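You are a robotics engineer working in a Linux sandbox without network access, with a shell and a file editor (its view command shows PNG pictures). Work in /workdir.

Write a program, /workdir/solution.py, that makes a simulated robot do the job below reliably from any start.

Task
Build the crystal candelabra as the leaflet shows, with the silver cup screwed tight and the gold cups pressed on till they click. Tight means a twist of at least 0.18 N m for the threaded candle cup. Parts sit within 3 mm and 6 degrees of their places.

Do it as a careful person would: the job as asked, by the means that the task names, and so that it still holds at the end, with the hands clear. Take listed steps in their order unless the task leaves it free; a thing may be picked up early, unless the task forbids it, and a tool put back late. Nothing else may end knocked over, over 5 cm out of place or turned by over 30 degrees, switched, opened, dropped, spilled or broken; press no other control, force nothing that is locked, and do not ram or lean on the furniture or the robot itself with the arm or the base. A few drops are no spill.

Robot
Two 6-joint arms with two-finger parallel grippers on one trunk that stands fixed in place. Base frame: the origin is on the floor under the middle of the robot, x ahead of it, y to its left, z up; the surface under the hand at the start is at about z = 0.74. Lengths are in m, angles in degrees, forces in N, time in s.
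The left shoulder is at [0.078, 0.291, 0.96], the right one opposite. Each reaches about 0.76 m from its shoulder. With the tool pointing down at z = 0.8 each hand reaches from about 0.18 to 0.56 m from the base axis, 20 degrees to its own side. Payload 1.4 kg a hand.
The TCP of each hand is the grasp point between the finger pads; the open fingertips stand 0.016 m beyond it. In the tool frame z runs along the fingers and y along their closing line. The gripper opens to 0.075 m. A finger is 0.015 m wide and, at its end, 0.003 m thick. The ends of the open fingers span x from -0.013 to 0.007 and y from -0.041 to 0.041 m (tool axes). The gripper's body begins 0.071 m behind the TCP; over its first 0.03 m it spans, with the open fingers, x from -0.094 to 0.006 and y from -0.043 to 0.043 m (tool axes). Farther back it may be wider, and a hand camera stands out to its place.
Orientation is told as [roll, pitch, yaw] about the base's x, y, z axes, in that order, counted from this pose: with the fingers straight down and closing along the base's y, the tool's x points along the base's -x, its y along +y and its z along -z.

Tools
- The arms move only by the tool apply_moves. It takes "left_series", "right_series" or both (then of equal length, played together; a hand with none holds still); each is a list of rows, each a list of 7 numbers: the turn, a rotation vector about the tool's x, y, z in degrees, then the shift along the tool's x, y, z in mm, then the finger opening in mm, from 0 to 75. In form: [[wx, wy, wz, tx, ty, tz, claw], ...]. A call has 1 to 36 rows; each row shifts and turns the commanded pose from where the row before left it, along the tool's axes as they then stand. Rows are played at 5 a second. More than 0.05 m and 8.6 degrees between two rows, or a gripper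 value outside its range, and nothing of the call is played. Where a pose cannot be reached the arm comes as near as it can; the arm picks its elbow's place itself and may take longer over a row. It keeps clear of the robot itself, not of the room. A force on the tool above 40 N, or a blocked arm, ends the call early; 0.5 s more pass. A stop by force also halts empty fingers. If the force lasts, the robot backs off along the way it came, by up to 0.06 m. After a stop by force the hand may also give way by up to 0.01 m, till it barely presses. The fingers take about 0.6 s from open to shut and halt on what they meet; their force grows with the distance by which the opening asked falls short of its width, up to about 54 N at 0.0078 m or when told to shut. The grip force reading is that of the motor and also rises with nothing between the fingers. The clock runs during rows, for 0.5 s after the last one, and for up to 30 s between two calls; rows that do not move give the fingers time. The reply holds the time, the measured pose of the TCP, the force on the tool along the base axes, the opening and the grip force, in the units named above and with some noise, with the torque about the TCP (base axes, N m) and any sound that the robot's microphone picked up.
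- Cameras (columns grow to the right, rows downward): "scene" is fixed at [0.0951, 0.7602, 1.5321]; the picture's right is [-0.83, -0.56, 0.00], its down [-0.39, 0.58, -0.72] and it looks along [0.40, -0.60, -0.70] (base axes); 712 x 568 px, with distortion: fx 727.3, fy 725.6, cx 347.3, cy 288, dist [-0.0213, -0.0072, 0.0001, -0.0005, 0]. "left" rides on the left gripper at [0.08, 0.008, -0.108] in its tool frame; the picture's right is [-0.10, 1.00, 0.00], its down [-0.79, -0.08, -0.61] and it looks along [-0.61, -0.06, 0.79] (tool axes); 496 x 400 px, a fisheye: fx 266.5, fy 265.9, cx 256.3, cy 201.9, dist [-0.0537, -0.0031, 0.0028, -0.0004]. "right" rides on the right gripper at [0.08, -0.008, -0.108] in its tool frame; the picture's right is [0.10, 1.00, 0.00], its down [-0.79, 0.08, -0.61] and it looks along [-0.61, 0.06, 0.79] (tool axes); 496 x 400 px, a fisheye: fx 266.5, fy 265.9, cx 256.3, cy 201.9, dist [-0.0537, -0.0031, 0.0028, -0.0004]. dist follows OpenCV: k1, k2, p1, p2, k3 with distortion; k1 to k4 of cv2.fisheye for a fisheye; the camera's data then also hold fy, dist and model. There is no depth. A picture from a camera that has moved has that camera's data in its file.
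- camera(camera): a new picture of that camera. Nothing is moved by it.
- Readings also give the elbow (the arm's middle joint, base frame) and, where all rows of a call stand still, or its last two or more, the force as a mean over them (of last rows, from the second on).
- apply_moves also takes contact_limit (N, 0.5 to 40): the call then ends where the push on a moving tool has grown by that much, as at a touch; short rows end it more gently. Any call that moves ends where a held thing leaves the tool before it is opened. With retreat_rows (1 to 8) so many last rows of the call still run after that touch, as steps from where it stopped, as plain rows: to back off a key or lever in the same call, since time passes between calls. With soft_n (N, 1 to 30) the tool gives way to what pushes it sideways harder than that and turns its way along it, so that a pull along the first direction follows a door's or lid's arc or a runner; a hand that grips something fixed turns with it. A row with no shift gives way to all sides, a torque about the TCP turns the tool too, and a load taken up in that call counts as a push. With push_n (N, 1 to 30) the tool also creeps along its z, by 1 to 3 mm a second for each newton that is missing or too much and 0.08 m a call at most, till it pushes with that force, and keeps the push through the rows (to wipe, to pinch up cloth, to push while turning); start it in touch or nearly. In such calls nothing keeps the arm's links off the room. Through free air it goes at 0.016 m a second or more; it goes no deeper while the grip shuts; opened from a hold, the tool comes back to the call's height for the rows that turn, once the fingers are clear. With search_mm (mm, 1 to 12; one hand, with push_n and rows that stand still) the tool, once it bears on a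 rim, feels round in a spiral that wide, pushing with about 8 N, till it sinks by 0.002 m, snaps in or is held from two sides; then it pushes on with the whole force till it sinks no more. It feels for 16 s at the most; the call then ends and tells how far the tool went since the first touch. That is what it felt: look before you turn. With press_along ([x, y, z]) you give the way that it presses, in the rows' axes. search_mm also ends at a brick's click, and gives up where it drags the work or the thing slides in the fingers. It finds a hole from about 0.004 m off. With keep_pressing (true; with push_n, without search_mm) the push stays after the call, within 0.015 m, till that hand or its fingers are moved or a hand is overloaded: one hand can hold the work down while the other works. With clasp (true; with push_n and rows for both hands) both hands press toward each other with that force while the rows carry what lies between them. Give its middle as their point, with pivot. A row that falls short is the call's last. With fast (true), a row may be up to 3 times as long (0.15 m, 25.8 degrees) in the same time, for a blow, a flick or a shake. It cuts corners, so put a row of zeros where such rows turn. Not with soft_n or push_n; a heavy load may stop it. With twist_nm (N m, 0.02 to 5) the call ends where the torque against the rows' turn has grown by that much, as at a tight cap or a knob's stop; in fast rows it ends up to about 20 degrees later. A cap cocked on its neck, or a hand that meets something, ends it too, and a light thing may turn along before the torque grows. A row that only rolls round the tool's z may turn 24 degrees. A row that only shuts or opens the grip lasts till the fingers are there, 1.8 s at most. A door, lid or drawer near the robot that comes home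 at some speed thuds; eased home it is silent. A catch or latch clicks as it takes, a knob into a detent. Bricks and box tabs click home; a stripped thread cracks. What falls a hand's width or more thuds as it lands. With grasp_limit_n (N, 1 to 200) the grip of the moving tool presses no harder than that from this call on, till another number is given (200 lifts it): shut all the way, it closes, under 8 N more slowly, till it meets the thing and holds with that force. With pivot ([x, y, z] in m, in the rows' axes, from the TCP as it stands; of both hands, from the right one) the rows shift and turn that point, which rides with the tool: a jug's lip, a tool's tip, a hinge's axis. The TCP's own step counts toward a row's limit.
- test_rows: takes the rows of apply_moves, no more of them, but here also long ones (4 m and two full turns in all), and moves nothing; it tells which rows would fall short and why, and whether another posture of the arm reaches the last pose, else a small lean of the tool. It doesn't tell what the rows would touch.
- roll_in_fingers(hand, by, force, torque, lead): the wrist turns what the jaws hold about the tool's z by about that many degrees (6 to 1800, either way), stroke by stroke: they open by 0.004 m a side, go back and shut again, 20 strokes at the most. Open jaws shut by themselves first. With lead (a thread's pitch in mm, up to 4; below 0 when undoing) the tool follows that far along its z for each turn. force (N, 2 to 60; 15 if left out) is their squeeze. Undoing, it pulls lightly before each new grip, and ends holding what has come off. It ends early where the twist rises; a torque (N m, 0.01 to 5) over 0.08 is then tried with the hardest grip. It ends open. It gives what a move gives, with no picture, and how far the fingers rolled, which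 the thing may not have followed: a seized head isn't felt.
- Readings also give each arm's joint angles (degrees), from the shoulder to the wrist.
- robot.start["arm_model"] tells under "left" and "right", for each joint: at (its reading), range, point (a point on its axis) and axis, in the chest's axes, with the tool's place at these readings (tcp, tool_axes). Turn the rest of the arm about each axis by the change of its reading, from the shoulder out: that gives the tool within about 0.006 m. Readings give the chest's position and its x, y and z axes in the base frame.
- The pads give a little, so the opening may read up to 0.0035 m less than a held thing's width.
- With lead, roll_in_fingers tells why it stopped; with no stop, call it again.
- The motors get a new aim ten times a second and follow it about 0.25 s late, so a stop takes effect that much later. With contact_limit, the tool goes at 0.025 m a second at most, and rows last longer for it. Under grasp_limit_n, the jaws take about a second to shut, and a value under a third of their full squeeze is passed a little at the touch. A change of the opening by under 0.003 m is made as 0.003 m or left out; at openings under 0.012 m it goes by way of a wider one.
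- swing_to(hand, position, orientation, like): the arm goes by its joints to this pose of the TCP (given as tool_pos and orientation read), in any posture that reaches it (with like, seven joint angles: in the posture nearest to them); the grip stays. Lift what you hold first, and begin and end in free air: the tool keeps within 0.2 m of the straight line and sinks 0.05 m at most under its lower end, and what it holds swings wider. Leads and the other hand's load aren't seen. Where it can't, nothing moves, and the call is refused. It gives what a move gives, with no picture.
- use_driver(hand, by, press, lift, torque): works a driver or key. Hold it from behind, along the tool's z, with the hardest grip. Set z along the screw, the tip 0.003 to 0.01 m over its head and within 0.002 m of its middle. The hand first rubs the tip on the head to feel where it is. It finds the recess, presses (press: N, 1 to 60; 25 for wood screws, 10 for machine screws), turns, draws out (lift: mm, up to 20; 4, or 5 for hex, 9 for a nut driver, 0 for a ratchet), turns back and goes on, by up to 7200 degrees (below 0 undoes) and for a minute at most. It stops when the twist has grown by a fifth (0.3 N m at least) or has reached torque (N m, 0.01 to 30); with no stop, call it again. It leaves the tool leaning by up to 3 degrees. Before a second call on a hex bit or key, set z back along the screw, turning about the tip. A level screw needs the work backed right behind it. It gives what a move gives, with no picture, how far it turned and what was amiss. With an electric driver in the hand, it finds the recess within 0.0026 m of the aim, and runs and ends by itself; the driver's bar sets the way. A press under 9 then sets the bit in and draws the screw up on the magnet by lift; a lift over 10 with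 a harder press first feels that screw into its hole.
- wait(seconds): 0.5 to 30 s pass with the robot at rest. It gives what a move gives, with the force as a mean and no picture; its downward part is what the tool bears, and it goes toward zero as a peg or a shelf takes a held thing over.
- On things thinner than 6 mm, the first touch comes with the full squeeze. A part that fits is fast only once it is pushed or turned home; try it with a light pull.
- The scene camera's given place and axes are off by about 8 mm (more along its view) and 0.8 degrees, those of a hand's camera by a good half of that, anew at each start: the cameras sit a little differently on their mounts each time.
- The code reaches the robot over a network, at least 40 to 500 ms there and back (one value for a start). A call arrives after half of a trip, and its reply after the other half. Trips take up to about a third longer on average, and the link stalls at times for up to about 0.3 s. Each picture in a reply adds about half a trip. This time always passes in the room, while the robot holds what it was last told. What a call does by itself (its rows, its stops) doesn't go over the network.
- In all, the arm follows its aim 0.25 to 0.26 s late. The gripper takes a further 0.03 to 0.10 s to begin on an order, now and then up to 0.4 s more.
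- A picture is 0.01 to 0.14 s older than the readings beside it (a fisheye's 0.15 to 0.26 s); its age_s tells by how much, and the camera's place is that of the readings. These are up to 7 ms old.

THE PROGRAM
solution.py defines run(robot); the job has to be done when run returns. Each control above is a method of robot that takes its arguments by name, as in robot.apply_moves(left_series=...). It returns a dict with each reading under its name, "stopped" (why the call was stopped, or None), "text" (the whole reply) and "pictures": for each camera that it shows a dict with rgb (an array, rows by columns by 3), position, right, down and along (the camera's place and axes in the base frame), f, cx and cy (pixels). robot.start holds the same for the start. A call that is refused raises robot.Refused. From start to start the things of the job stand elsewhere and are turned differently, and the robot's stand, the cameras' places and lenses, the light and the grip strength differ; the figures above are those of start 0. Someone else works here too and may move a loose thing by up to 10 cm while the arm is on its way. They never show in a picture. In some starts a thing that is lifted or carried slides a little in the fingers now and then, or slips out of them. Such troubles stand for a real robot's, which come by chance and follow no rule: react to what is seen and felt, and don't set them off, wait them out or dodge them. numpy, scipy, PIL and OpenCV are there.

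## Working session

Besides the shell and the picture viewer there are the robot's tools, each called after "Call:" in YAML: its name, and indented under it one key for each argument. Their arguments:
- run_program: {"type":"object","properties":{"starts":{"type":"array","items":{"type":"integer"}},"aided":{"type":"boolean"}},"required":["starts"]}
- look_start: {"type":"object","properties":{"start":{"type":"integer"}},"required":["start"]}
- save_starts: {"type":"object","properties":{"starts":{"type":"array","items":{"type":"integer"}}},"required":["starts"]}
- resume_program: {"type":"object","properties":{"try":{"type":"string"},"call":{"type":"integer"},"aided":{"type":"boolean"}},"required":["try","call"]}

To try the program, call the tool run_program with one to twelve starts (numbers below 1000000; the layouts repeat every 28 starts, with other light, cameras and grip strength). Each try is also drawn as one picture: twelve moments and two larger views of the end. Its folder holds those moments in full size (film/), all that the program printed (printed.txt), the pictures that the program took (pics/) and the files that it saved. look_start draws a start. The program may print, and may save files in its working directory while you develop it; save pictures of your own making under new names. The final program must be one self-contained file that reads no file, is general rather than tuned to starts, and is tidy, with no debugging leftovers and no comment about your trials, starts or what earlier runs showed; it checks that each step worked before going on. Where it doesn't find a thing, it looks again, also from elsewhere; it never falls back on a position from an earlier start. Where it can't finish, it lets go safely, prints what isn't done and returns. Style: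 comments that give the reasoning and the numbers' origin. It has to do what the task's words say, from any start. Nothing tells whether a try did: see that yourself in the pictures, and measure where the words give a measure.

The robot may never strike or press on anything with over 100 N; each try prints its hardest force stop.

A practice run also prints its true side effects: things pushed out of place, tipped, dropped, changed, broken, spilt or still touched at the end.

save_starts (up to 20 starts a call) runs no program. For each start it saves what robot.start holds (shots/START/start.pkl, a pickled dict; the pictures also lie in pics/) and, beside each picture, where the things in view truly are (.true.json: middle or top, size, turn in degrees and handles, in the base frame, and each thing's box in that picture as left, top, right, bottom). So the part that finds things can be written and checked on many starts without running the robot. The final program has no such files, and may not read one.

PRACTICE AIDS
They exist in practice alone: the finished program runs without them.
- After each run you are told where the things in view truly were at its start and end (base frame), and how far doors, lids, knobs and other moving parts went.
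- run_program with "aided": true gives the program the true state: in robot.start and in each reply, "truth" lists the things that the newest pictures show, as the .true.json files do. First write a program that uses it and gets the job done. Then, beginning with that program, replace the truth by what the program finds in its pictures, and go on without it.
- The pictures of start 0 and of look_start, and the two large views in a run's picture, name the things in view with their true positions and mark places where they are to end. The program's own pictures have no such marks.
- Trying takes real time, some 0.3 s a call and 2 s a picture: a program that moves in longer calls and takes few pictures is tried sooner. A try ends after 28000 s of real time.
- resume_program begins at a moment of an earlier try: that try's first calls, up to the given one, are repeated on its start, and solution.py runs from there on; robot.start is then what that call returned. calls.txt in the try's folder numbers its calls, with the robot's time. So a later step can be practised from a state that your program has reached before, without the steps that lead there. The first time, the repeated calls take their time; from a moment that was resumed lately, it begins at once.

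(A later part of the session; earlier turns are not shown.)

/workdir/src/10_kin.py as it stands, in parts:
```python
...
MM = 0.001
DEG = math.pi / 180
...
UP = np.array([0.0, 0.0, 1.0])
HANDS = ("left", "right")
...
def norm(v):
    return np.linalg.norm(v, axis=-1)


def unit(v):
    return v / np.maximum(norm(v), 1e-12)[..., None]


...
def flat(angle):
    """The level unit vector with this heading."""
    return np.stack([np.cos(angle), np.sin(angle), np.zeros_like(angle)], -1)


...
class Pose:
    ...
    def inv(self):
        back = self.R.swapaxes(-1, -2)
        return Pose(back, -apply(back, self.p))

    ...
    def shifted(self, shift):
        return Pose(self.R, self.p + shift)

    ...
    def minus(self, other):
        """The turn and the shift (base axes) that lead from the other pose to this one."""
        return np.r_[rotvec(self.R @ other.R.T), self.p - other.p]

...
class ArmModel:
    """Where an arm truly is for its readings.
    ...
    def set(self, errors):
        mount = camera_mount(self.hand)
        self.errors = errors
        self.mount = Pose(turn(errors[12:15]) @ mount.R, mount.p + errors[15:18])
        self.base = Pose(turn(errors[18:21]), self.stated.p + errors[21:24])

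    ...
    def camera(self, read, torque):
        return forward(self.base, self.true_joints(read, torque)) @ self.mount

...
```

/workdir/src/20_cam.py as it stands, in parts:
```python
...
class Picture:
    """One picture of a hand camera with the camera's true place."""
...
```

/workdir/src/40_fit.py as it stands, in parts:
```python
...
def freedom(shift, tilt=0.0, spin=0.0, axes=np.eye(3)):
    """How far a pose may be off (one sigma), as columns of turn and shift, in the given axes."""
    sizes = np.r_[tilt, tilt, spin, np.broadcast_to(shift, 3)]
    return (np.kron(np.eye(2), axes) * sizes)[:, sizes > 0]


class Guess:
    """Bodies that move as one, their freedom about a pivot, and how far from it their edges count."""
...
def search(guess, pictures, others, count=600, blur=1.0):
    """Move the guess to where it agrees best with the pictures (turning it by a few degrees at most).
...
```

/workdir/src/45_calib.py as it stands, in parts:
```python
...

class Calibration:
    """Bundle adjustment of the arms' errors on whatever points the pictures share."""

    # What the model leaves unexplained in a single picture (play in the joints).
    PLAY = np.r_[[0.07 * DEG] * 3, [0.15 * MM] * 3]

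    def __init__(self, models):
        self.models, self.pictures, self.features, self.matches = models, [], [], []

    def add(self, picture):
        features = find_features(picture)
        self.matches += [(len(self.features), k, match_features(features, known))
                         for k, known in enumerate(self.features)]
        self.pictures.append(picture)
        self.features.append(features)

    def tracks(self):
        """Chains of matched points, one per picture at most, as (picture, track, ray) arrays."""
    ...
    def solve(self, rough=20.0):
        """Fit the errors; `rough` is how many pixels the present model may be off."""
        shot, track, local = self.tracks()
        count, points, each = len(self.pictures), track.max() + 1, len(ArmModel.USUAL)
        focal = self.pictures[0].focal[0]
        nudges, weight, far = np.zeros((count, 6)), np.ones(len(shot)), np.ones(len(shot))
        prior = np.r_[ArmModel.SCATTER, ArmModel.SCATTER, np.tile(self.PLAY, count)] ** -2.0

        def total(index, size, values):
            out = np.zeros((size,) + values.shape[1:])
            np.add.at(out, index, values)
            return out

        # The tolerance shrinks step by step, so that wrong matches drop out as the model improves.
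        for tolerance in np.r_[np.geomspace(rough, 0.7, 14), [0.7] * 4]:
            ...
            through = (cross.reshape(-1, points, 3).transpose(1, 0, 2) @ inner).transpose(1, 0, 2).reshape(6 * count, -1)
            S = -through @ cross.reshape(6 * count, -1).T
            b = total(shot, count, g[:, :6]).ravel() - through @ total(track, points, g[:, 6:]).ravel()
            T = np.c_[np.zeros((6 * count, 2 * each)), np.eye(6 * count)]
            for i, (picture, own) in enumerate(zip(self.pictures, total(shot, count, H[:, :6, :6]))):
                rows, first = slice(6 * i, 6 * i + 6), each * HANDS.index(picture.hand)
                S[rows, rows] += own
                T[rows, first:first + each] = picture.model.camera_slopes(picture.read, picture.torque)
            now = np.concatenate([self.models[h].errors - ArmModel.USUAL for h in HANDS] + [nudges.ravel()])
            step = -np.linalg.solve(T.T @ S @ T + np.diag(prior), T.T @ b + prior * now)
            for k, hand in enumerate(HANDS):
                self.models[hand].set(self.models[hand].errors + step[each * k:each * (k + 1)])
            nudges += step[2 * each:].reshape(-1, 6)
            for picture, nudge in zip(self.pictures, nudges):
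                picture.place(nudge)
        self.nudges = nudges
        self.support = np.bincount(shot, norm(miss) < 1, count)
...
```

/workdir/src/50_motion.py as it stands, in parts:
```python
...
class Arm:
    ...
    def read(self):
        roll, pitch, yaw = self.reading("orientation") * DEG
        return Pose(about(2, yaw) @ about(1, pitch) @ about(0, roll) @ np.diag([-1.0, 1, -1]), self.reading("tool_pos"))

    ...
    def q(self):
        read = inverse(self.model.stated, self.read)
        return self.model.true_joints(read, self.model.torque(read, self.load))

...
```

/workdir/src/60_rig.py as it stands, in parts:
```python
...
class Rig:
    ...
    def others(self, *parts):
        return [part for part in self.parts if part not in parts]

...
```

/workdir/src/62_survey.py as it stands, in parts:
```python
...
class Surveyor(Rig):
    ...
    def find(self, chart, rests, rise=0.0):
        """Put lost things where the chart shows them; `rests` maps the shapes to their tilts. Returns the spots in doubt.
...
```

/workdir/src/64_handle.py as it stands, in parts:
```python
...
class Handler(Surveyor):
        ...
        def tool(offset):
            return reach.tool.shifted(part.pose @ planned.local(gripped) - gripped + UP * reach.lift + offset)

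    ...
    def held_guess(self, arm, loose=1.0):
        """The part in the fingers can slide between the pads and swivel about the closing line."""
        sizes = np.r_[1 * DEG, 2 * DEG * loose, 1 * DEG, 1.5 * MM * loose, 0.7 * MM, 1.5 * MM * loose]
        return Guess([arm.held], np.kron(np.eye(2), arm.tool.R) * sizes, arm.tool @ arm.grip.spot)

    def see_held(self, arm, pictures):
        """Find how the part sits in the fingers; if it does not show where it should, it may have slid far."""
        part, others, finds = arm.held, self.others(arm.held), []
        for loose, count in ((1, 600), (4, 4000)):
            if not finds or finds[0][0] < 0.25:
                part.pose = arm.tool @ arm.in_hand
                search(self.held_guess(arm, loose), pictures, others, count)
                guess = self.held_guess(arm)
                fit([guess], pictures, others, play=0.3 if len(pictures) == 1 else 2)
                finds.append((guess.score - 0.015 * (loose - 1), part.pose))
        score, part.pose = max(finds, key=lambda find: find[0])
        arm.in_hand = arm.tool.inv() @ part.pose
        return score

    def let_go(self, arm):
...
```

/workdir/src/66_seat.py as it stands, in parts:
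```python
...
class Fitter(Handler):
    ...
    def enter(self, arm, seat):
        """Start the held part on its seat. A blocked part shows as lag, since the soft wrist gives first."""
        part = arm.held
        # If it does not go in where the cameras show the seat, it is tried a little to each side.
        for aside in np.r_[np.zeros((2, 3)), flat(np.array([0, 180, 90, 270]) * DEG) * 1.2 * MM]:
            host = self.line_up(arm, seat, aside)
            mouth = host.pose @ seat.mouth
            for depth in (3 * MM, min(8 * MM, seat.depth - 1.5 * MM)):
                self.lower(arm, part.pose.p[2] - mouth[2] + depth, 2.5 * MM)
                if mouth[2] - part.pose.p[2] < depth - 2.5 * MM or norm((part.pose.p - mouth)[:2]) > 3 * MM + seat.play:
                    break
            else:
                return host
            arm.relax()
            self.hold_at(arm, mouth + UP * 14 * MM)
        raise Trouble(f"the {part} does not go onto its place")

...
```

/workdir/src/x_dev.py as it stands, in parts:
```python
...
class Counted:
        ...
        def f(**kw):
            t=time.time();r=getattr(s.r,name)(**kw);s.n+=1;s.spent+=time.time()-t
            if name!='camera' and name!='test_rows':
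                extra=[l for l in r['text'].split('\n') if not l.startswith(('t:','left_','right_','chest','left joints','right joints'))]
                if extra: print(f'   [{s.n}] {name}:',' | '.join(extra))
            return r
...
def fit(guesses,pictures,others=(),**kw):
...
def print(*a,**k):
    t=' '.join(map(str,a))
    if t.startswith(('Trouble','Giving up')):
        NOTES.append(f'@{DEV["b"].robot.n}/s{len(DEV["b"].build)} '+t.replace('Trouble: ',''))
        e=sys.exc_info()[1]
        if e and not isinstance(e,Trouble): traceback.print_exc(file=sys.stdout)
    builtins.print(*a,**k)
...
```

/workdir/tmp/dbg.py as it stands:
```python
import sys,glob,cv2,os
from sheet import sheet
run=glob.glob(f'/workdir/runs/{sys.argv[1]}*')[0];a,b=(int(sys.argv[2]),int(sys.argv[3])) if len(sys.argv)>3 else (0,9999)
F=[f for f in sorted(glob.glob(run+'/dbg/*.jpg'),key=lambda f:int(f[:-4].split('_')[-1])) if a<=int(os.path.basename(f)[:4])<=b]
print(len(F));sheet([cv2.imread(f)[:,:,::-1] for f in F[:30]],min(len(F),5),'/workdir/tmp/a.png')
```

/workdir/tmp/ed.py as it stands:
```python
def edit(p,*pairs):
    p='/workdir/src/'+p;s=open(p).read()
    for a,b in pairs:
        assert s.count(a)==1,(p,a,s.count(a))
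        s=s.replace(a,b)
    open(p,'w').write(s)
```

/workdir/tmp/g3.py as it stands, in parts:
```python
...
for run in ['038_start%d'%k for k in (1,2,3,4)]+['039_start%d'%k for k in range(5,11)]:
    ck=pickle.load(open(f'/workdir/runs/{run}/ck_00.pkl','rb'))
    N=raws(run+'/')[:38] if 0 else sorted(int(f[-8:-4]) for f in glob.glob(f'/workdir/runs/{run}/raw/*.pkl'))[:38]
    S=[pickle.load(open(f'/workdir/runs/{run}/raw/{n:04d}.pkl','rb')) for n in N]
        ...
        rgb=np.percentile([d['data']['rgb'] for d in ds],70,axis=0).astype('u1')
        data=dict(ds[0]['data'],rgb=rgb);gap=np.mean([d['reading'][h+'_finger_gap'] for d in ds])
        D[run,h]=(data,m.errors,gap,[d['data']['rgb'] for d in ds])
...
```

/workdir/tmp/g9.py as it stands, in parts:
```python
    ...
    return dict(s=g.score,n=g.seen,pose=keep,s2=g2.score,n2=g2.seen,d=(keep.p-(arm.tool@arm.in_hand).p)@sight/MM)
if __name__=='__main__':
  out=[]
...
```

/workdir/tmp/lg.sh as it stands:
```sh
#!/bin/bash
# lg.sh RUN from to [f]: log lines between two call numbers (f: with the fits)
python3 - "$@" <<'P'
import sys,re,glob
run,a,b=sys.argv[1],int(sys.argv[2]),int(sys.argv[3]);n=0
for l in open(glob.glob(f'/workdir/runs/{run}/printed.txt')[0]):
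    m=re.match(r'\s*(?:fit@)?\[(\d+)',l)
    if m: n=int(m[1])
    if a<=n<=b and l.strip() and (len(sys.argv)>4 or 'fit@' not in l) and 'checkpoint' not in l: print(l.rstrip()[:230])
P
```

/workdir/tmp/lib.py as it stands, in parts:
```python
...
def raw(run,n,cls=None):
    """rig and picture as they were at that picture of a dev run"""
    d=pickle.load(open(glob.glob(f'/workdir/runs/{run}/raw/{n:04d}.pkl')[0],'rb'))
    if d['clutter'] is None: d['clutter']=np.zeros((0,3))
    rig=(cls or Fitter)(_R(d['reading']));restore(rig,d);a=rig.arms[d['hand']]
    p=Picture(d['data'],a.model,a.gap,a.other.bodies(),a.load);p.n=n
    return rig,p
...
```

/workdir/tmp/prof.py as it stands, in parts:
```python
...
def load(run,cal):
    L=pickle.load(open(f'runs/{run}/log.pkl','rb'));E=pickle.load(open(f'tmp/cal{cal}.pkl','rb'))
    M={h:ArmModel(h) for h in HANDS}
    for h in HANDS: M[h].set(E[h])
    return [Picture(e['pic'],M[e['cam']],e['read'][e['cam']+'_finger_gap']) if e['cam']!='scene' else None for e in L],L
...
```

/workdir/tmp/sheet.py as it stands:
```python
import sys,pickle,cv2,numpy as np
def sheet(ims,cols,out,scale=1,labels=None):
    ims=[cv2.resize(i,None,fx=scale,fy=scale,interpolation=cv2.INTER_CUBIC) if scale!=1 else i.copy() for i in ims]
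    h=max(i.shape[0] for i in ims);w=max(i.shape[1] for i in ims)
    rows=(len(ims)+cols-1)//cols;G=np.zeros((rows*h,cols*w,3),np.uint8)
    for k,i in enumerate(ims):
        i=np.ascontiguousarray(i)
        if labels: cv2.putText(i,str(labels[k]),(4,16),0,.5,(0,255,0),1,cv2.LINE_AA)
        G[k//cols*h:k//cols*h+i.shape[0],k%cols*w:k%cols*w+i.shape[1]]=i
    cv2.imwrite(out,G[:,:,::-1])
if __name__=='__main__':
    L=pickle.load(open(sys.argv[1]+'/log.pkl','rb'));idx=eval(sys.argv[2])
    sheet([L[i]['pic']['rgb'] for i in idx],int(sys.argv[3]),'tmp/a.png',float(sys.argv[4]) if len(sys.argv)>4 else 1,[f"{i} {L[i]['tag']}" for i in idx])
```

```bash
cd /workdir/tmp; export OMP_NUM_THREADS=1 OPENBLAS_NUM_THREADS=1; python3 - <<'P'
from ed import edit
edit('64_handle.py',('''        part, others, finds = arm.held, self.others(arm.held), []
        for loose, count in ((1, 600), (4, 4000)):
            if not finds or finds[0][0] < 0.25:
                part.pose = arm.tool @ arm.in_hand
                search(self.held_guess(arm, loose), pictures, others, count)
                guess = self.held_guess(arm)
                fit([guess], pictures, others, play=0.3 if len(pictures) == 1 else 2)
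                finds.append((guess.score - 0.015 * (loose - 1), part.pose))
        score, part.pose = max(finds, key=lambda find: find[0])
        arm.in_hand = arm.tool.inv() @ part.pose
        return score
''','''        part, others, both = arm.held, self.others(arm.held), len(pictures) > 1
        sight = unit(part.middle - (arm.tool @ arm.model.mount).p)

        def attempt(farther, loose, count):
            part.pose = (arm.tool @ arm.in_hand).shifted(sight * farther * MM)
            search(self.held_guess(arm, loose), pictures, others, count)
            guess = self.held_guess(arm)
            fit([guess], pictures, others, play=2 if both else 0.3)
            return (guess.score - 0.13 - 0.015 * loose) * guess.seen, guess.score, part.pose

        # The hand's own camera tells little about how far off the part is, so the other one is tried at several distances.
        finds = [attempt(farther, 1.5, 800) for farther in (0, 4, -4, 8)] if both else [attempt(0, 1, 600)]
        if max(score for _, score, _ in finds) < (0.4 if both else 0.25):
            finds.append(attempt(0, 4, 4000))
        _, _, part.pose = max(finds, key=lambda find: find[0])
        arm.in_hand = arm.tool.inv() @ part.pose
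'''))
edit('66_seat.py',('''        # If it does not go in where the cameras show the seat, it is tried a little to each side.
        for aside in np.r_[np.zeros((2, 3)), flat(np.array([0, 180, 90, 270]) * DEG) * 1.2 * MM]:
''','''        # If it does not go in where the cameras show the seat, it is tried a little to each side: farther
        # along this hand's line of sight than across it, since only the other camera tells that.
        along = unit(((arm.tool @ arm.model.mount).p - part.middle) * [1, 1, 0]) * MM
        for aside in (0 * along, 0 * along, 2.5 * along, -2.5 * along, 1.2 * np.cross(along, UP), 1.2 * np.cross(UP, along)):
'''))
P
grep -n "see_held" ../src/*.py; cat > g11.py <<'P'
from g6 import *
old={(r[0],r[2]):r for r in pickle.load(open('g9.pkl','rb'))}
for run,a,b in views:
    rig,p=raw(run,b);_,p0=raw(run,a);arm=rig.arms[p.hand].other
    if not arm.held: continue
    P=[p0,p];rig.see_held(arm,P);part=arm.held;pose=part.pose
    g=rig.held_guess(arm);fit([g],P,rig.others(part),play=2)
    g2=Guess([part],freedom(.01*MM));fit([g2],P[1:],rig.others(part),play=2)
    T=old[run,b][4];t=max(T,key=lambda t:(t['s']-.15)*t['n'])
    if norm(t['pose'][1]-pose.p)>1.2*MM or g2.score<.25: print(run,b,part,f"new {g.score:.2f} {g.seen:.0f} w{g2.score:.2f} {g2.seen:.0f} old {t['s']:.2f} {t['n']:.0f} w{t['s2']:.2f}",(pose.p-t['pose'][1])/MM)
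P
time python3 g11.py
```

```text
../src/64_handle.py:89:    def see_held(self, arm, pictures):
../src/64_handle.py:154:        self.see_held(giver, [self.picture(giver), self.picture(taker)])
../src/64_handle.py:165:        self.see_held(taker, [self.picture(taker), self.picture(giver)])
../src/66_seat.py:107:            self.see_held(arm, pictures)
../src/70_build.py:89:            self.see_held(arm, [self.picture(arm)])
../src/70_build.py:125:        self.see_held(arm, [self.picture(arm)])
038_start2 377 drop new 0.54 324 w0.56 199 old 0.54 328 w0.55 [-0.45  0.26 -1.08]
038_start3 328 drop new 0.47 282 w0.37 141 old 0.44 284 w0.34 [-0.2   0.58 -1.35]
038_start4 196 spacer ring new 0.46 324 w0.23 141 old 0.45 333 w0.22 [-0.11 -0.29 -0.01]
039_start5 676 candle new 0.56 547 w0.64 242 old 0.54 562 w0.58 [-0.16 -0.31  1.74]
039_start7 156 spacer ring new 0.59 262 w0.17 88 old 0.57 268 w0.35 [-5.34  2.46  3.  ]
039_start8 154 large ball new 0.40 355 w0.24 115 old 0.40 363 w0.26 [-0.21 -0.23 -0.03]
039_start8 213 large ball new 0.41 366 w0.23 128 old 0.41 365 w0.22 [0.03 0.09 0.06]
039_start8 611 gold cup new 0.46 436 w0.23 129 old 0.45 442 w0.24 [ 0.25 -0.11 -0.19]
039_start9 699 candle new 0.47 562 w0.35 254 old 0.46 581 w0.44 [ 0.38 -0.21  1.56]
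039_start10 448 drop new 0.48 366 w0.48 248 old 0.49 361 w0.50 [-1.67  0.71  0.16]
039_start10 825 candle new 0.61 517 w0.70 216 old 0.59 516 w0.70 [-1.2  -1.05 -0.19]
real	1m6.406s
user	1m5.257s
sys	0m0.798s
```

```bash
cd /workdir/tmp; export OMP_NUM_THREADS=1 OPENBLAS_NUM_THREADS=1; python3 - <<'P'
from ed import edit
edit('64_handle.py',('''        sight = unit(part.middle - (arm.tool @ arm.model.mount).p)

        def attempt''','''        # The hand's own camera (the first picture) tells little about how far off the part is. So the other
        # one counts double, and is tried at several distances.
        sight, pictures = unit(part.middle - (arm.tool @ arm.model.mount).p), pictures + pictures[1:]

        def attempt'''),('''        # The hand's own camera tells little about how far off the part is, so the other one is tried at several distances.
''',''))
P
python3 g11.py; rm a.png; ./lg.sh 039_start7 223 262 f | cut -c1-170; python3 dbg.py 039_start7 223 256
```

```text
038_start2 377 drop new 0.54 324 w0.55 202 old 0.54 328 w0.55 [-0.22  0.18 -1.32]
038_start3 328 drop new 0.46 285 w0.37 142 old 0.44 284 w0.34 [ 0.11  0.5  -1.16]
038_start4 196 spacer ring new 0.44 338 w0.22 144 old 0.45 333 w0.22 [ 0.79 -0.92 -0.23]
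039_start5 676 candle new 0.56 553 w0.64 242 old 0.54 562 w0.58 [-0.18 -0.35  2.05]
039_start6 339 drop new 0.50 302 w0.47 162 old 0.48 300 w0.43 [-1.03  0.77  1.11]
039_start7 754 candle new 0.53 474 w0.82 161 old 0.52 473 w0.83 [ 0.14 -1.88 -0.06]
039_start8 154 large ball new 0.40 355 w0.25 116 old 0.40 363 w0.26 [ 0.44  0.15 -0.11]
039_start8 213 large ball new 0.40 364 w0.23 128 old 0.41 365 w0.22 [-0.05  0.5   0.16]
039_start8 611 gold cup new 0.46 432 w0.23 127 old 0.45 442 w0.24 [ 0.09 -0.26 -0.24]
039_start8 715 candle new 0.48 671 w0.66 348 old 0.50 675 w0.66 [-0.02  1.33  0.18]
039_start9 699 candle new 0.49 570 w0.50 258 old 0.46 581 w0.44 [-0.33 -0.15  1.58]
039_start10 825 candle new 0.60 514 w0.70 213 old 0.59 516 w0.70 [-1.22 -1.16 -0.02]
[223] locate spacer ring 0.52 [ 0.41 -0.01  0.99] 1.5
##### 3 large ball
[223] TAKE large ball at [0.7  0.35] left cost 1.3 pitch 48 z17 spot [0. 6.] lean 48 lift 0.0
   fit@[226] candle block s=0.16 n=315 d=[ 1.53 -0.15  0.  ] r=[0.   0.   7.28]
Trouble: something tall has been moved.
[226] RECOVER 1
[226] LOOKNEAR [ 0.59 -0.2   0.75] ['candle block']
[233] regain candle block [ 0.59 -0.2   0.75] [0. 0. 1.] 0.69
   fit@[229, 231, 233] candle s=0.51 n=501 d=[0.06 0.35 0.  ] r=[0. 0. 0.]
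   fit@[229, 231, 233] candle s=0.49 n=512 d=[ 0.09 -0.47  0.  ] r=[0. 0. 0.]
   fit@[229, 231, 233] candle s=0.56 n=388 d=[ 0.15 -0.31  0.  ] r=[0. 0. 0.]
[233] still lost []
[233] TAKE large ball at [0.7  0.35] left cost 1.3 pitch 48 z17 spot [0. 6.] lean 48 lift 0.0
   fit@[235] candle block s=0.29 n=280 d=[5.06 0.33 0.  ] r=[ 0.    0.   -1.14]
   fit@[235] large ball s=0.11 n=231 d=[ 2.31 -0.18  0.  ] r=[0. 0. 0.]
Trouble: the large ball is no longer where it was.
[235] RECOVER 0
[235] LOOKNEAR [0.7  0.35 0.76] ['large ball']
   fit@[238, 240, 242] small ball s=0.56 n=559 d=[0.88 0.29 0.  ] r=[0. 0. 0.]
[242] regain large ball [0.71 0.35 0.76] [0. 0. 1.] 0.58
[242] still lost []
[242] TAKE large ball at [0.71 0.35] left cost 1.4 pitch 48 z17 spot [1.  9.5] lean 48 lift 0.0
   fit@[244] candle block s=0.43 n=279 d=[ 2.67 -3.33  0.  ] r=[0.   0.   0.94]
   fit@[244] large ball s=0.11 n=233 d=[2.83 1.08 0.  ] r=[0. 0. 0.]
Trouble: the large ball is no longer where it was.
[244] RECOVER 1
[244] LOOKNEAR [0.71 0.35 0.76] ['large ball']
   fit@[246, 248, 250] small ball s=0.45 n=562 d=[ 0.46 -1.07  0.  ] r=[0. 0. 0.]
[250] regain large ball [0.71 0.35 0.76] [0. 0. 1.] 0.37
[250] still lost []
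[250] TAKE large ball at [0.71 0.35] left cost 1.5 pitch 48 z17 spot [1.  9.5] lean 48 lift 0.0
   fit@[252] candle block s=0.51 n=293 d=[ 0.23 -0.98  0.  ] r=[0.   0.   0.31]
   fit@[252] large ball s=0.36 n=225 d=[7.11 1.56 0.  ] r=[0. 0. 0.]
   fit@[254] candle block s=0.43 n=259 d=[-0.18  0.68  0.  ] r=[ 0.    0.   -1.78]
   fit@[254] large ball s=0.36 n=255 d=[-3.97  1.28  0.  ] r=[0. 0. 0.]
Trouble: out of reach of the left arm.
[255] RECOVER 0
[255] TAKE large ball at [0.71 0.35] left cost 1.7 pitch 54 z17 spot [ 3.  11.5] lean 54 lift 0.0
   fit@[257] candle block s=0.47 n=298 d=[-2.4  -0.38  0.  ] r=[0.  0.  2.2]
   fit@[257] large ball s=0.37 n=251 d=[ 0.19 -1.91  0.  ] r=[0. 0. 0.]
   fit@[259] candle block s=0.47 n=261 d=[-2.02  0.11  0.  ] r=[ 0.    0.   -0.05]
   fit@[259] large ball s=0.30 n=267 d=[ 0.8  -2.66  0.  ] r=[0. 0. 0.]
26
```

View /workdir/tmp/a.png

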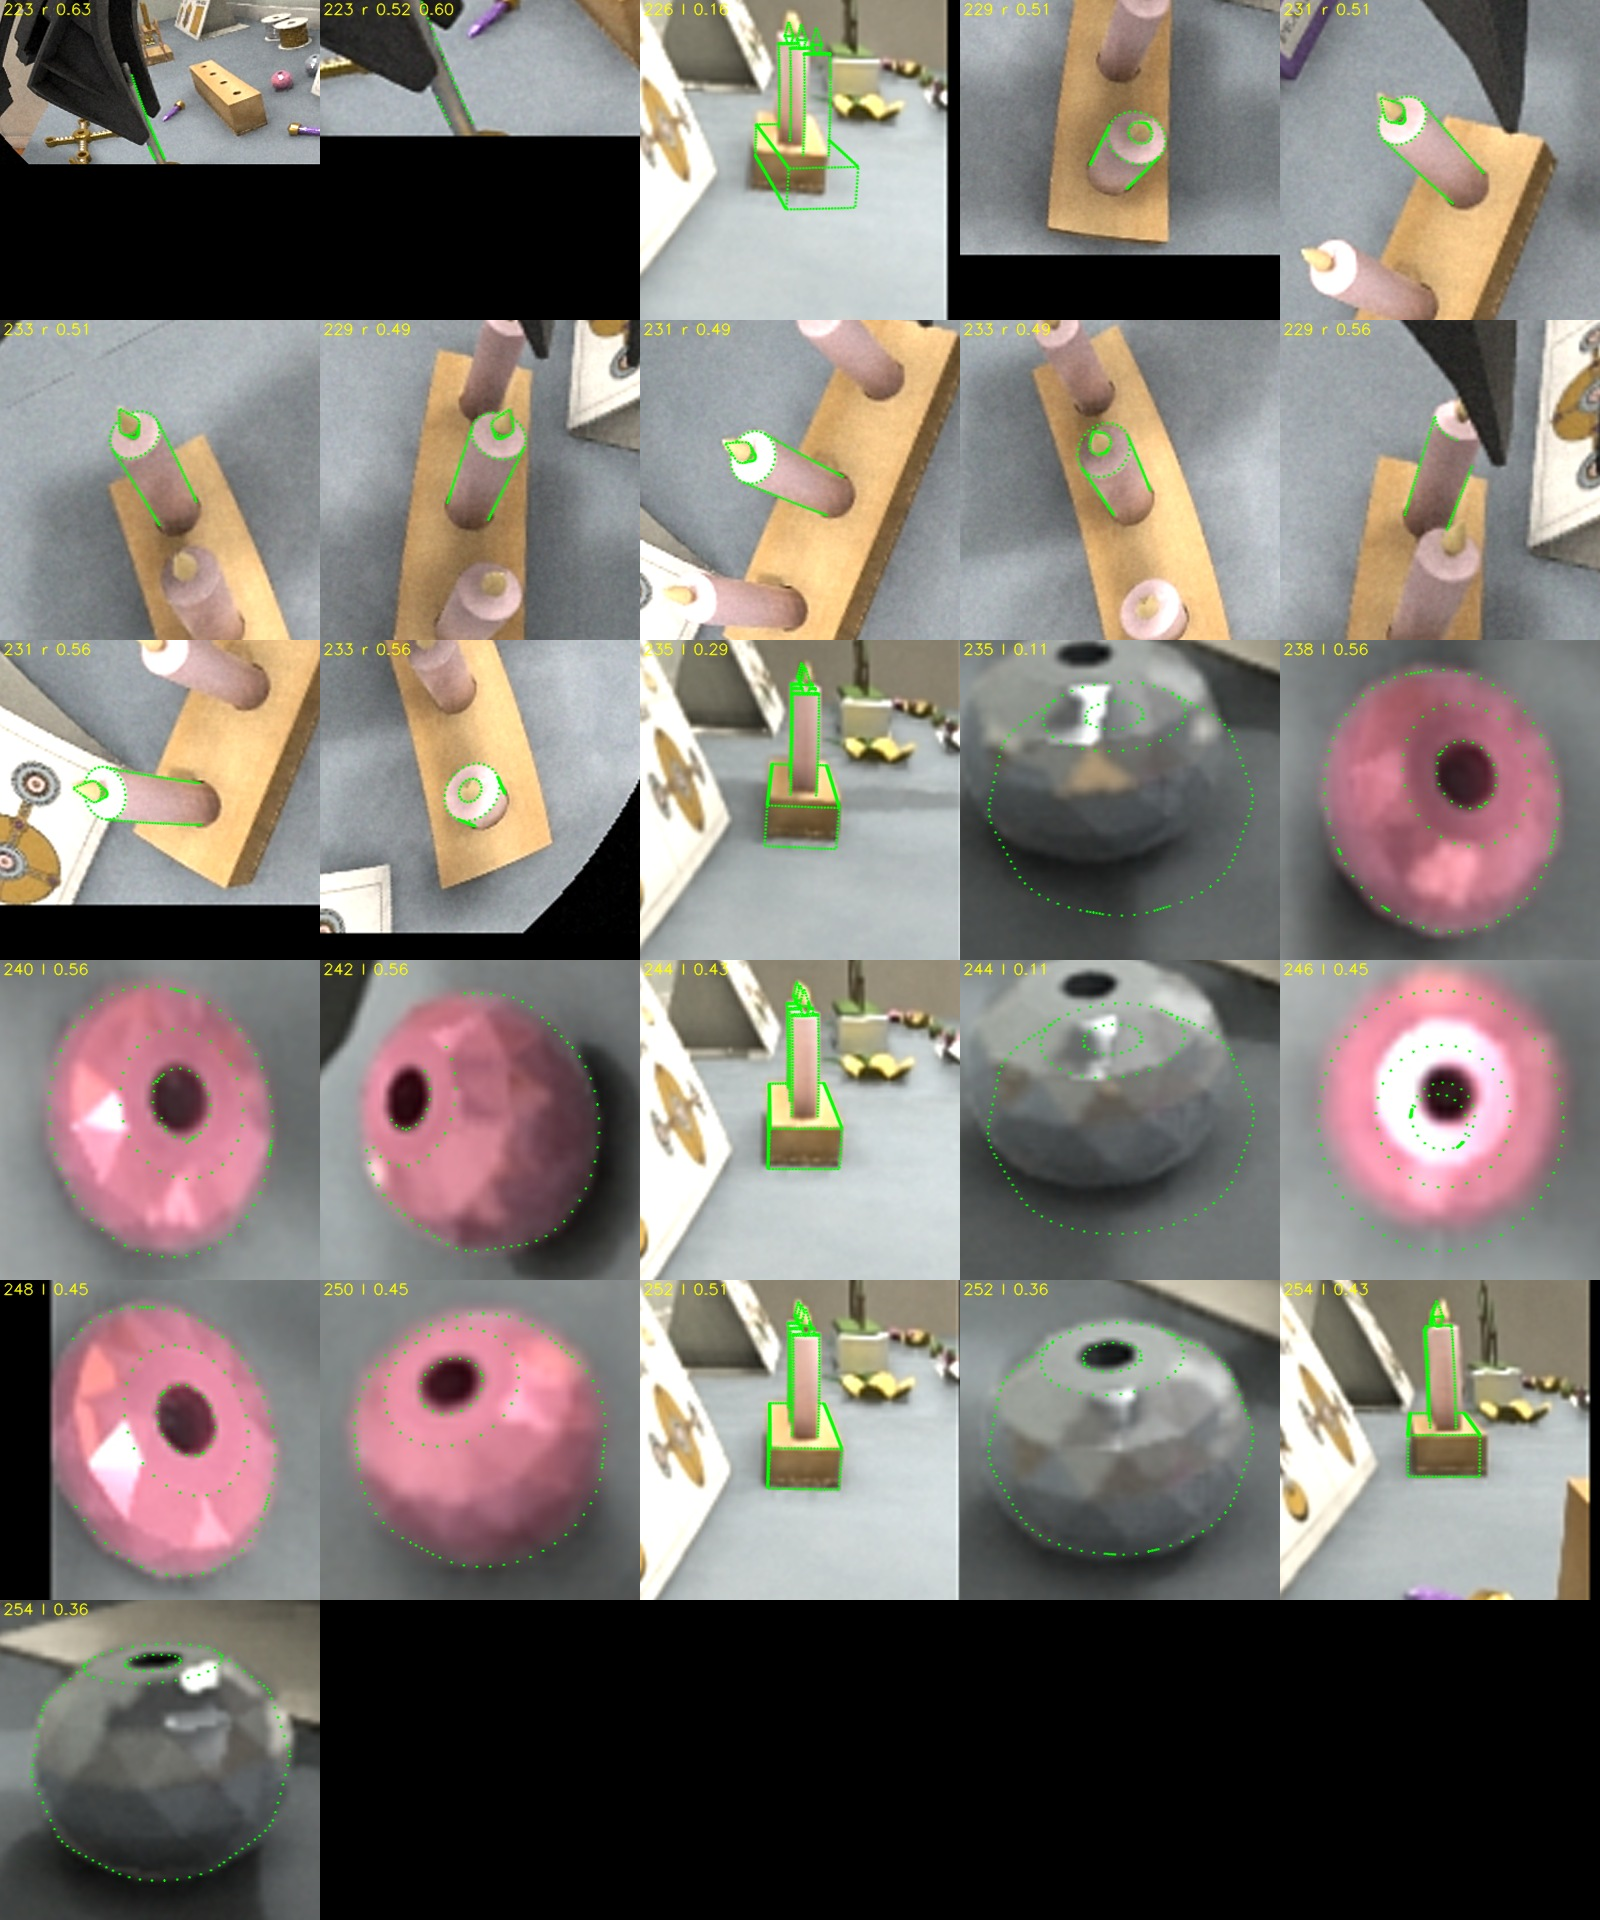

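```bash
cd /workdir/tmp; export OMP_NUM_THREADS=1 OPENBLAS_NUM_THREADS=1; cat > h1.py <<'P'
from lib import *
def load(run,limit=110):
    ck=pickle.load(open(f'/workdir/runs/{run}/ck_00.pkl','rb'))
    M={h:ArmModel(h) for h in HANDS}
    for h in HANDS: M[h].set(ck['arms'][h]['err'])
    N=sorted(int(f[-8:-4]) for f in glob.glob(f'/workdir/runs/{run}/raw/*.pkl'));P=[]
    for i,n in enumerate(N):
        d=pickle.load(open(f'/workdir/runs/{run}/raw/{n:04d}.pkl','rb'));h=d['hand'];a=d['arms'][h]
        if norm(a['load'][:3])>1: continue
        p=Picture(d['data'],M[h],d['reading'][h+'_finger_gap'],[],a['load']);p.n=n;p.survey=i<38
        if not p.survey and any(q.hand==h and norm(q.read-p.read)<25*DEG for q in P[38:]): continue
        P.append(p)
    return M,P[:limit]
if __name__=='__main__':
  for run in sys.argv[1:]:
    M,P=load(run);old={h:M[h].errors.copy() for h in HANDS};before=[p.camera for p in P]
    C=Calibration(M)
    for p in P: C.add(p)
    C.PLAY=np.r_[[0.5*DEG]*3,[2*MM]*3]
    # survey pictures hold the frame
    shot,track,local=C.tracks()
    src=open('/workdir/src/45_calib.py').read().replace("np.tile(self.PLAY, count)","np.concatenate([self.PLAY*(0.14 if p.survey else 2) for p in self.pictures])").replace("np.r_[ArmModel.SCATTER, ArmModel.SCATTER,","np.r_[ArmModel.SCATTER*1e-3, ArmModel.SCATTER*1e-3,").replace("self.models[h].errors - ArmModel.USUAL","self.models[h].errors - old[h]")
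    g=dict(globals());exec(src,g);C.__class__=g['Calibration']
    print(run,len(P),C.solve(12))
    out=[]
    for p,b,s in zip(P,before,C.support):
        e=p.camera.minus(b);ahead=b.axis*.17
        out.append(dict(hand=p.hand,n=p.n,read=p.read,torque=p.torque,R=p.camera.R,p=p.camera.p,support=s,survey=p.survey,e=e))
        if not p.survey and s>15 and run.endswith('7'): print(p.n,p.hand[0],int(s),(p.read/DEG).round(),'turn',e[:3]/DEG,'shift',e[3:]/MM,'at .17: %.1f'%(norm(e[3:]+np.cross(e[:3],ahead))/MM))
    pickle.dump((old,out),open(f'h1_{run}.pkl','wb'))
    E=[norm(o['e'][3:]+np.cross(o['e'][:3],o['R'][:,2]*.17))/MM for o in out if not o['survey'] and o['support']>15];print('err at .17',np.percentile(E,[50,90,100]),len(E))
P
time python3 h1.py 039_start7
```

```text
039_start7 110 0.29191557567463144
81 r 46 [ 56.  65. -60.  66.  17. -38.] turn [-0.   -0.07  0.25] shift [-1.86  0.14  0.78] at .17: 2.5
93 r 120 [ 52.  28.  12.  38.  -4. -34.] turn [0.11 0.13 0.12] shift [-0.54 -1.64 -0.17] at .17: 1.7
95 r 48 [56. 32.  7. 42.  7. 38.] turn [ 0.01  0.03 -0.15] shift [-0.45 -0.92  1.23] at .17: 1.7
97 r 47 [ 37.  38.  -0.  54.   5. 109.] turn [0.02 0.03 0.07] shift [-1.43  0.46  0.11] at .17: 1.5
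99 r 537 [ 47.  42. -39.  52.  -9.  16.] turn [ 0.12 -0.05 -0.08] shift [-0.11 -0.4  -0.46] at .17: 0.5
113 r 364 [ 52.  42. -18.  30.  -1.   3.] turn [ 0.04 -0.01 -0.01] shift [-0.3  -1.73 -0.57] at .17: 1.8
127 l 262 [-23.   7.  16.  34.   3.  -4.] turn [-0.02 -0.05  0.09] shift [0.16 0.68 0.03] at .17: 1.0
128 r 125 [ 30.  54. -43.  57.  25.  29.] turn [ 0.12 -0.19  0.08] shift [-1.11  0.4   0.08] at .17: 1.3
142 l 115 [-12.  24.  16.  18.   2.  -2.] turn [ 0.01 -0.05 -0.19] shift [-1.18 -0.19  0.4 ] at .17: 1.5
156 r 137 [ 23.  60. -34.  60.  49.  40.] turn [ 0.27 -0.18  0.01] shift [-3.85  0.93  0.14] at .17: 3.9
184 l 372 [-24.  -1.  35.  11.   3.  -4.] turn [-0.07  0.03  0.02] shift [ 0.45  0.58 -0.09] at .17: 0.8
210 r 390 [ 33.  39. -19.  21.  34.  -4.] turn [ 0.04 -0.14 -0.07] shift [-0.14 -1.02 -0.9 ] at .17: 1.3
229 r 51 [ 10.  44. -31.  55.   8. -74.] turn [-0.24  0.18 -0.22] shift [-1.04 -1.97  1.6 ] at .17: 2.8
231 r 25 [ -4.  35. -11.  56.   9.  70.] turn [-0.09 -0.3   0.06] shift [-2.9   1.01 -0.85] at .17: 2.3
238 l 24 [ 12.  48. -11.   2.  -8. -91.] turn [0.1  0.15 0.05] shift [-0.67  0.66 -0.17] at .17: 1.4
240 l 59 [ 15.  55. -27.   7. -29. -80.] turn [-0.05 -0.16 -0.4 ] shift [-1.28 -0.96  1.04] at .17: 2.5
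246 l 82 [  17.   63.  -55.   48.  -27. -104.] turn [-0.   -0.04 -0.29] shift [-1.57 -2.17 -0.03] at .17: 2.8
250 l 21 [  8.  57. -43.  60.  -7. 102.] turn [ 0.15  0.18 -0.02] shift [-1.41  0.92 -0.35] at .17: 2.3
284 l 284 [-25.   2.  52. -18.   4.  -3.] turn [-0.07 -0.08  0.  ] shift [-0.66  1.44 -0.07] at .17: 1.6
287 l 143 [14. -5. 48. 22. -2.  8.] turn [ 0.03 -0.06  0.04] shift [-1.03 -0.81  0.67] at .17: 1.4
299 r 181 [ 29.  30.   4. -11.  40. -19.] turn [-0.03 -0.19 -0.03] shift [-0.5  -0.78  0.46] at .17: 1.1
312 l 155 [-22.  22.   6.  38.   9. -22.] turn [ 0.    0.07 -0.12] shift [-0.94 -0.28 -0.69] at .17: 1.5
328 r 365 [ 36.  44. -19.  13.  11. -11.] turn [ 0.02 -0.21 -0.11] shift [-0.31 -1.59  0.11] at .17: 1.9
355 l 190 [-52.  10.  41. -15.  -5. -16.] turn [ 0.01 -0.23  0.  ] shift [ 0.96  0.64 -0.7 ] at .17: 1.2
367 l 52 [-14.  25.  -6.  63.   1.  -4.] turn [ 0.01  0.01 -0.14] shift [-0.35  0.4  -0.78] at .17: 0.9
368 r 30 [ 41.  22.  20.   4.  39. -97.] turn [-0.04 -0.14 -0.15] shift [ 0.54 -1.43  0.82] at .17: 1.6
380 l 143 [  6.  13.  32.  13.  21. -31.] turn [-0.02 -0.02 -0.09] shift [-0.99 -0.84  0.75] at .17: 1.5
391 l 236 [-64.  29.  28. -25.  26. -11.] turn [-0.09 -0.21 -0.26] shift [ 0.53  1.67 -1.  ] at .17: 1.2
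392 r 93 [ 6. 10. 40. 16. 35. 32.] turn [ 0.08  0.11 -0.1 ] shift [-0.32 -0.97  3.04] at .17: 3.1
404 r 409 [47. 22. 17. -9.  3.  2.] turn [ 0.02 -0.19  0.17] shift [-1.36 -0.72  0.08] at .17: 1.9
405 l 83 [-45.  -6.  65.  -3.   3.  79.] turn [-0.31 -0.08 -0.1 ] shift [ 1.91  1.33 -0.98] at .17: 2.0
418 l 166 [ -3.  43. -15.  41. -23.  48.] turn [ 0.07 -0.24 -0.04] shift [-1.28  0.19 -0.65] at .17: 1.2
428 l 192 [-55.  35.   4.  79.  48.  51.] turn [-0.16 -0.28 -0.12] shift [-0.56  1.5  -0.24] at .17: 1.1
436 l 58 [ 27.  15.  30.  21.   8. -89.] turn [-0.19 -0.21  0.07] shift [-0.27 -1.55  1.2 ] at .17: 2.1
440 l 35 [18. 25. 16. 33.  3. 87.] turn [ 0.08  0.03 -0.34] shift [-0.67 -0.05  1.7 ] at .17: 2.0
442 l 137 [ 23. -11.  66. -14.   8.  -6.] turn [-0.08  0.02 -0.08] shift [-2.01 -0.93  0.91] at .17: 2.3
444 l 91 [ 24.   7.  72. -38.   8.  -6.] turn [ 0.    0.16 -0.17] shift [-2.66 -1.29  4.03] at .17: 4.7
456 r 68 [ 28.  39.  54. -65.  34.  67.] turn [-0.02 -0.23 -0.11] shift [-0.51 -1.42  2.15] at .17: 3.2
469 l 155 [  4.  52. -32.  38.   4.  -5.] turn [ 0.09  0.1  -0.19] shift [-1.   -1.19  0.39] at .17: 1.9
480 r 29 [ 47.  24.   8.  32.  15. -99.] turn [-0.07 -0.04 -0.2 ] shift [-0.32 -3.11  1.73] at .17: 3.3
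494 r 55 [13. -4. 52.  7. -2.  4.] turn [-0.04 -0.14  0.02] shift [-1.44  2.13 -0.71] at .17: 2.6
505 l 330 [  6.  12.  21.  26. -36.   5.] turn [0.06 0.   0.04] shift [-0.23  0.62  0.63] at .17: 1.0
548 r 204 [ 47.  33.  -3.  -8.   9. -23.] turn [-0.   -0.07  0.05] shift [-0.75 -1.09  0.53] at .17: 1.5
573 r 121 [16. 54. -2. 47. 60. 59.] turn [ 0.37 -0.4  -0.21] shift [-1.65 -0.73  0.55] at .17: 1.3
586 r 92 [ 51.  42. -15.  71.   1.   1.] turn [ 0.25  0.03 -0.05] shift [-0.96 -0.3   0.25] at .17: 1.1
597 l 349 [  1.   8.  10.  46. -31.  19.] turn [ 0.09 -0.04  0.13] shift [-0.46 -0.54  0.16] at .17: 0.3
612 l 296 [-17.  24. -12.  77.   1. -99.] turn [0.08 0.12 0.24] shift [ 0.88 -0.46  0.25] at .17: 0.4
647 l 139 [-18.   6.  11.  61. -31.  68.] turn [ 0.08 -0.02 -0.1 ] shift [-1.58 -1.23 -0.28] at .17: 2.2
648 r 156 [ 28.  41.   4. -17.  50.  99.] turn [ 0.1  -0.33 -0.09] shift [-1.84 -0.26  0.95] at .17: 2.2
661 l 69 [-59.  27.  40. -56.  20. -79.] turn [-0.01 -0.2  -0.27] shift [ 0.78  3.97 -0.94] at .17: 3.3
670 r 154 [-5. 35. -4. 78. 39. 51.] turn [ 0.12 -0.5  -0.02] shift [-0.89  1.86 -0.88] at .17: 2.3
675 r 30 [ 64.  32.  10.  -8.   1. -78.] turn [ 0.01 -0.06 -0.02] shift [-1.   -0.89  0.27] at .17: 1.3
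696 r 138 [ 28.  17.  32.  10.  38. -43.] turn [-0.04 -0.11  0.28] shift [-1.58 -0.76  0.5 ] at .17: 2.5
707 r 62 [ 28.   6.  72. -77.  45.   7.] turn [-0.12 -0.22  0.03] shift [-1.4  -1.27  0.36] at .17: 2.1
708 l 100 [-32.   1.  31.  19. -35. -42.] turn [0.1  0.01 0.04] shift [ 0.95 -0.49  0.34] at .17: 1.1
720 l 375 [-37.  26. -10.  47.   3.  -6.] turn [-0.08  0.06  0.09] shift [0.15 0.42 0.08] at .17: 0.5
740 r 132 [ 4. 29.  1. 18. -1.  3.] turn [-0.01  0.12 -0.16] shift [-3.08  0.48 -1.96] at .17: 3.9
754 l 164 [-27. -19.  53.  25. -13.  93.] turn [-0.13 -0.09  0.06] shift [ 0.27  1.14 -0.15] at .17: 1.1
err at .17 [1.66 3.11 4.71] 58
real	3m25.172s
user	3m21.743s
sys	0m2.115s
```

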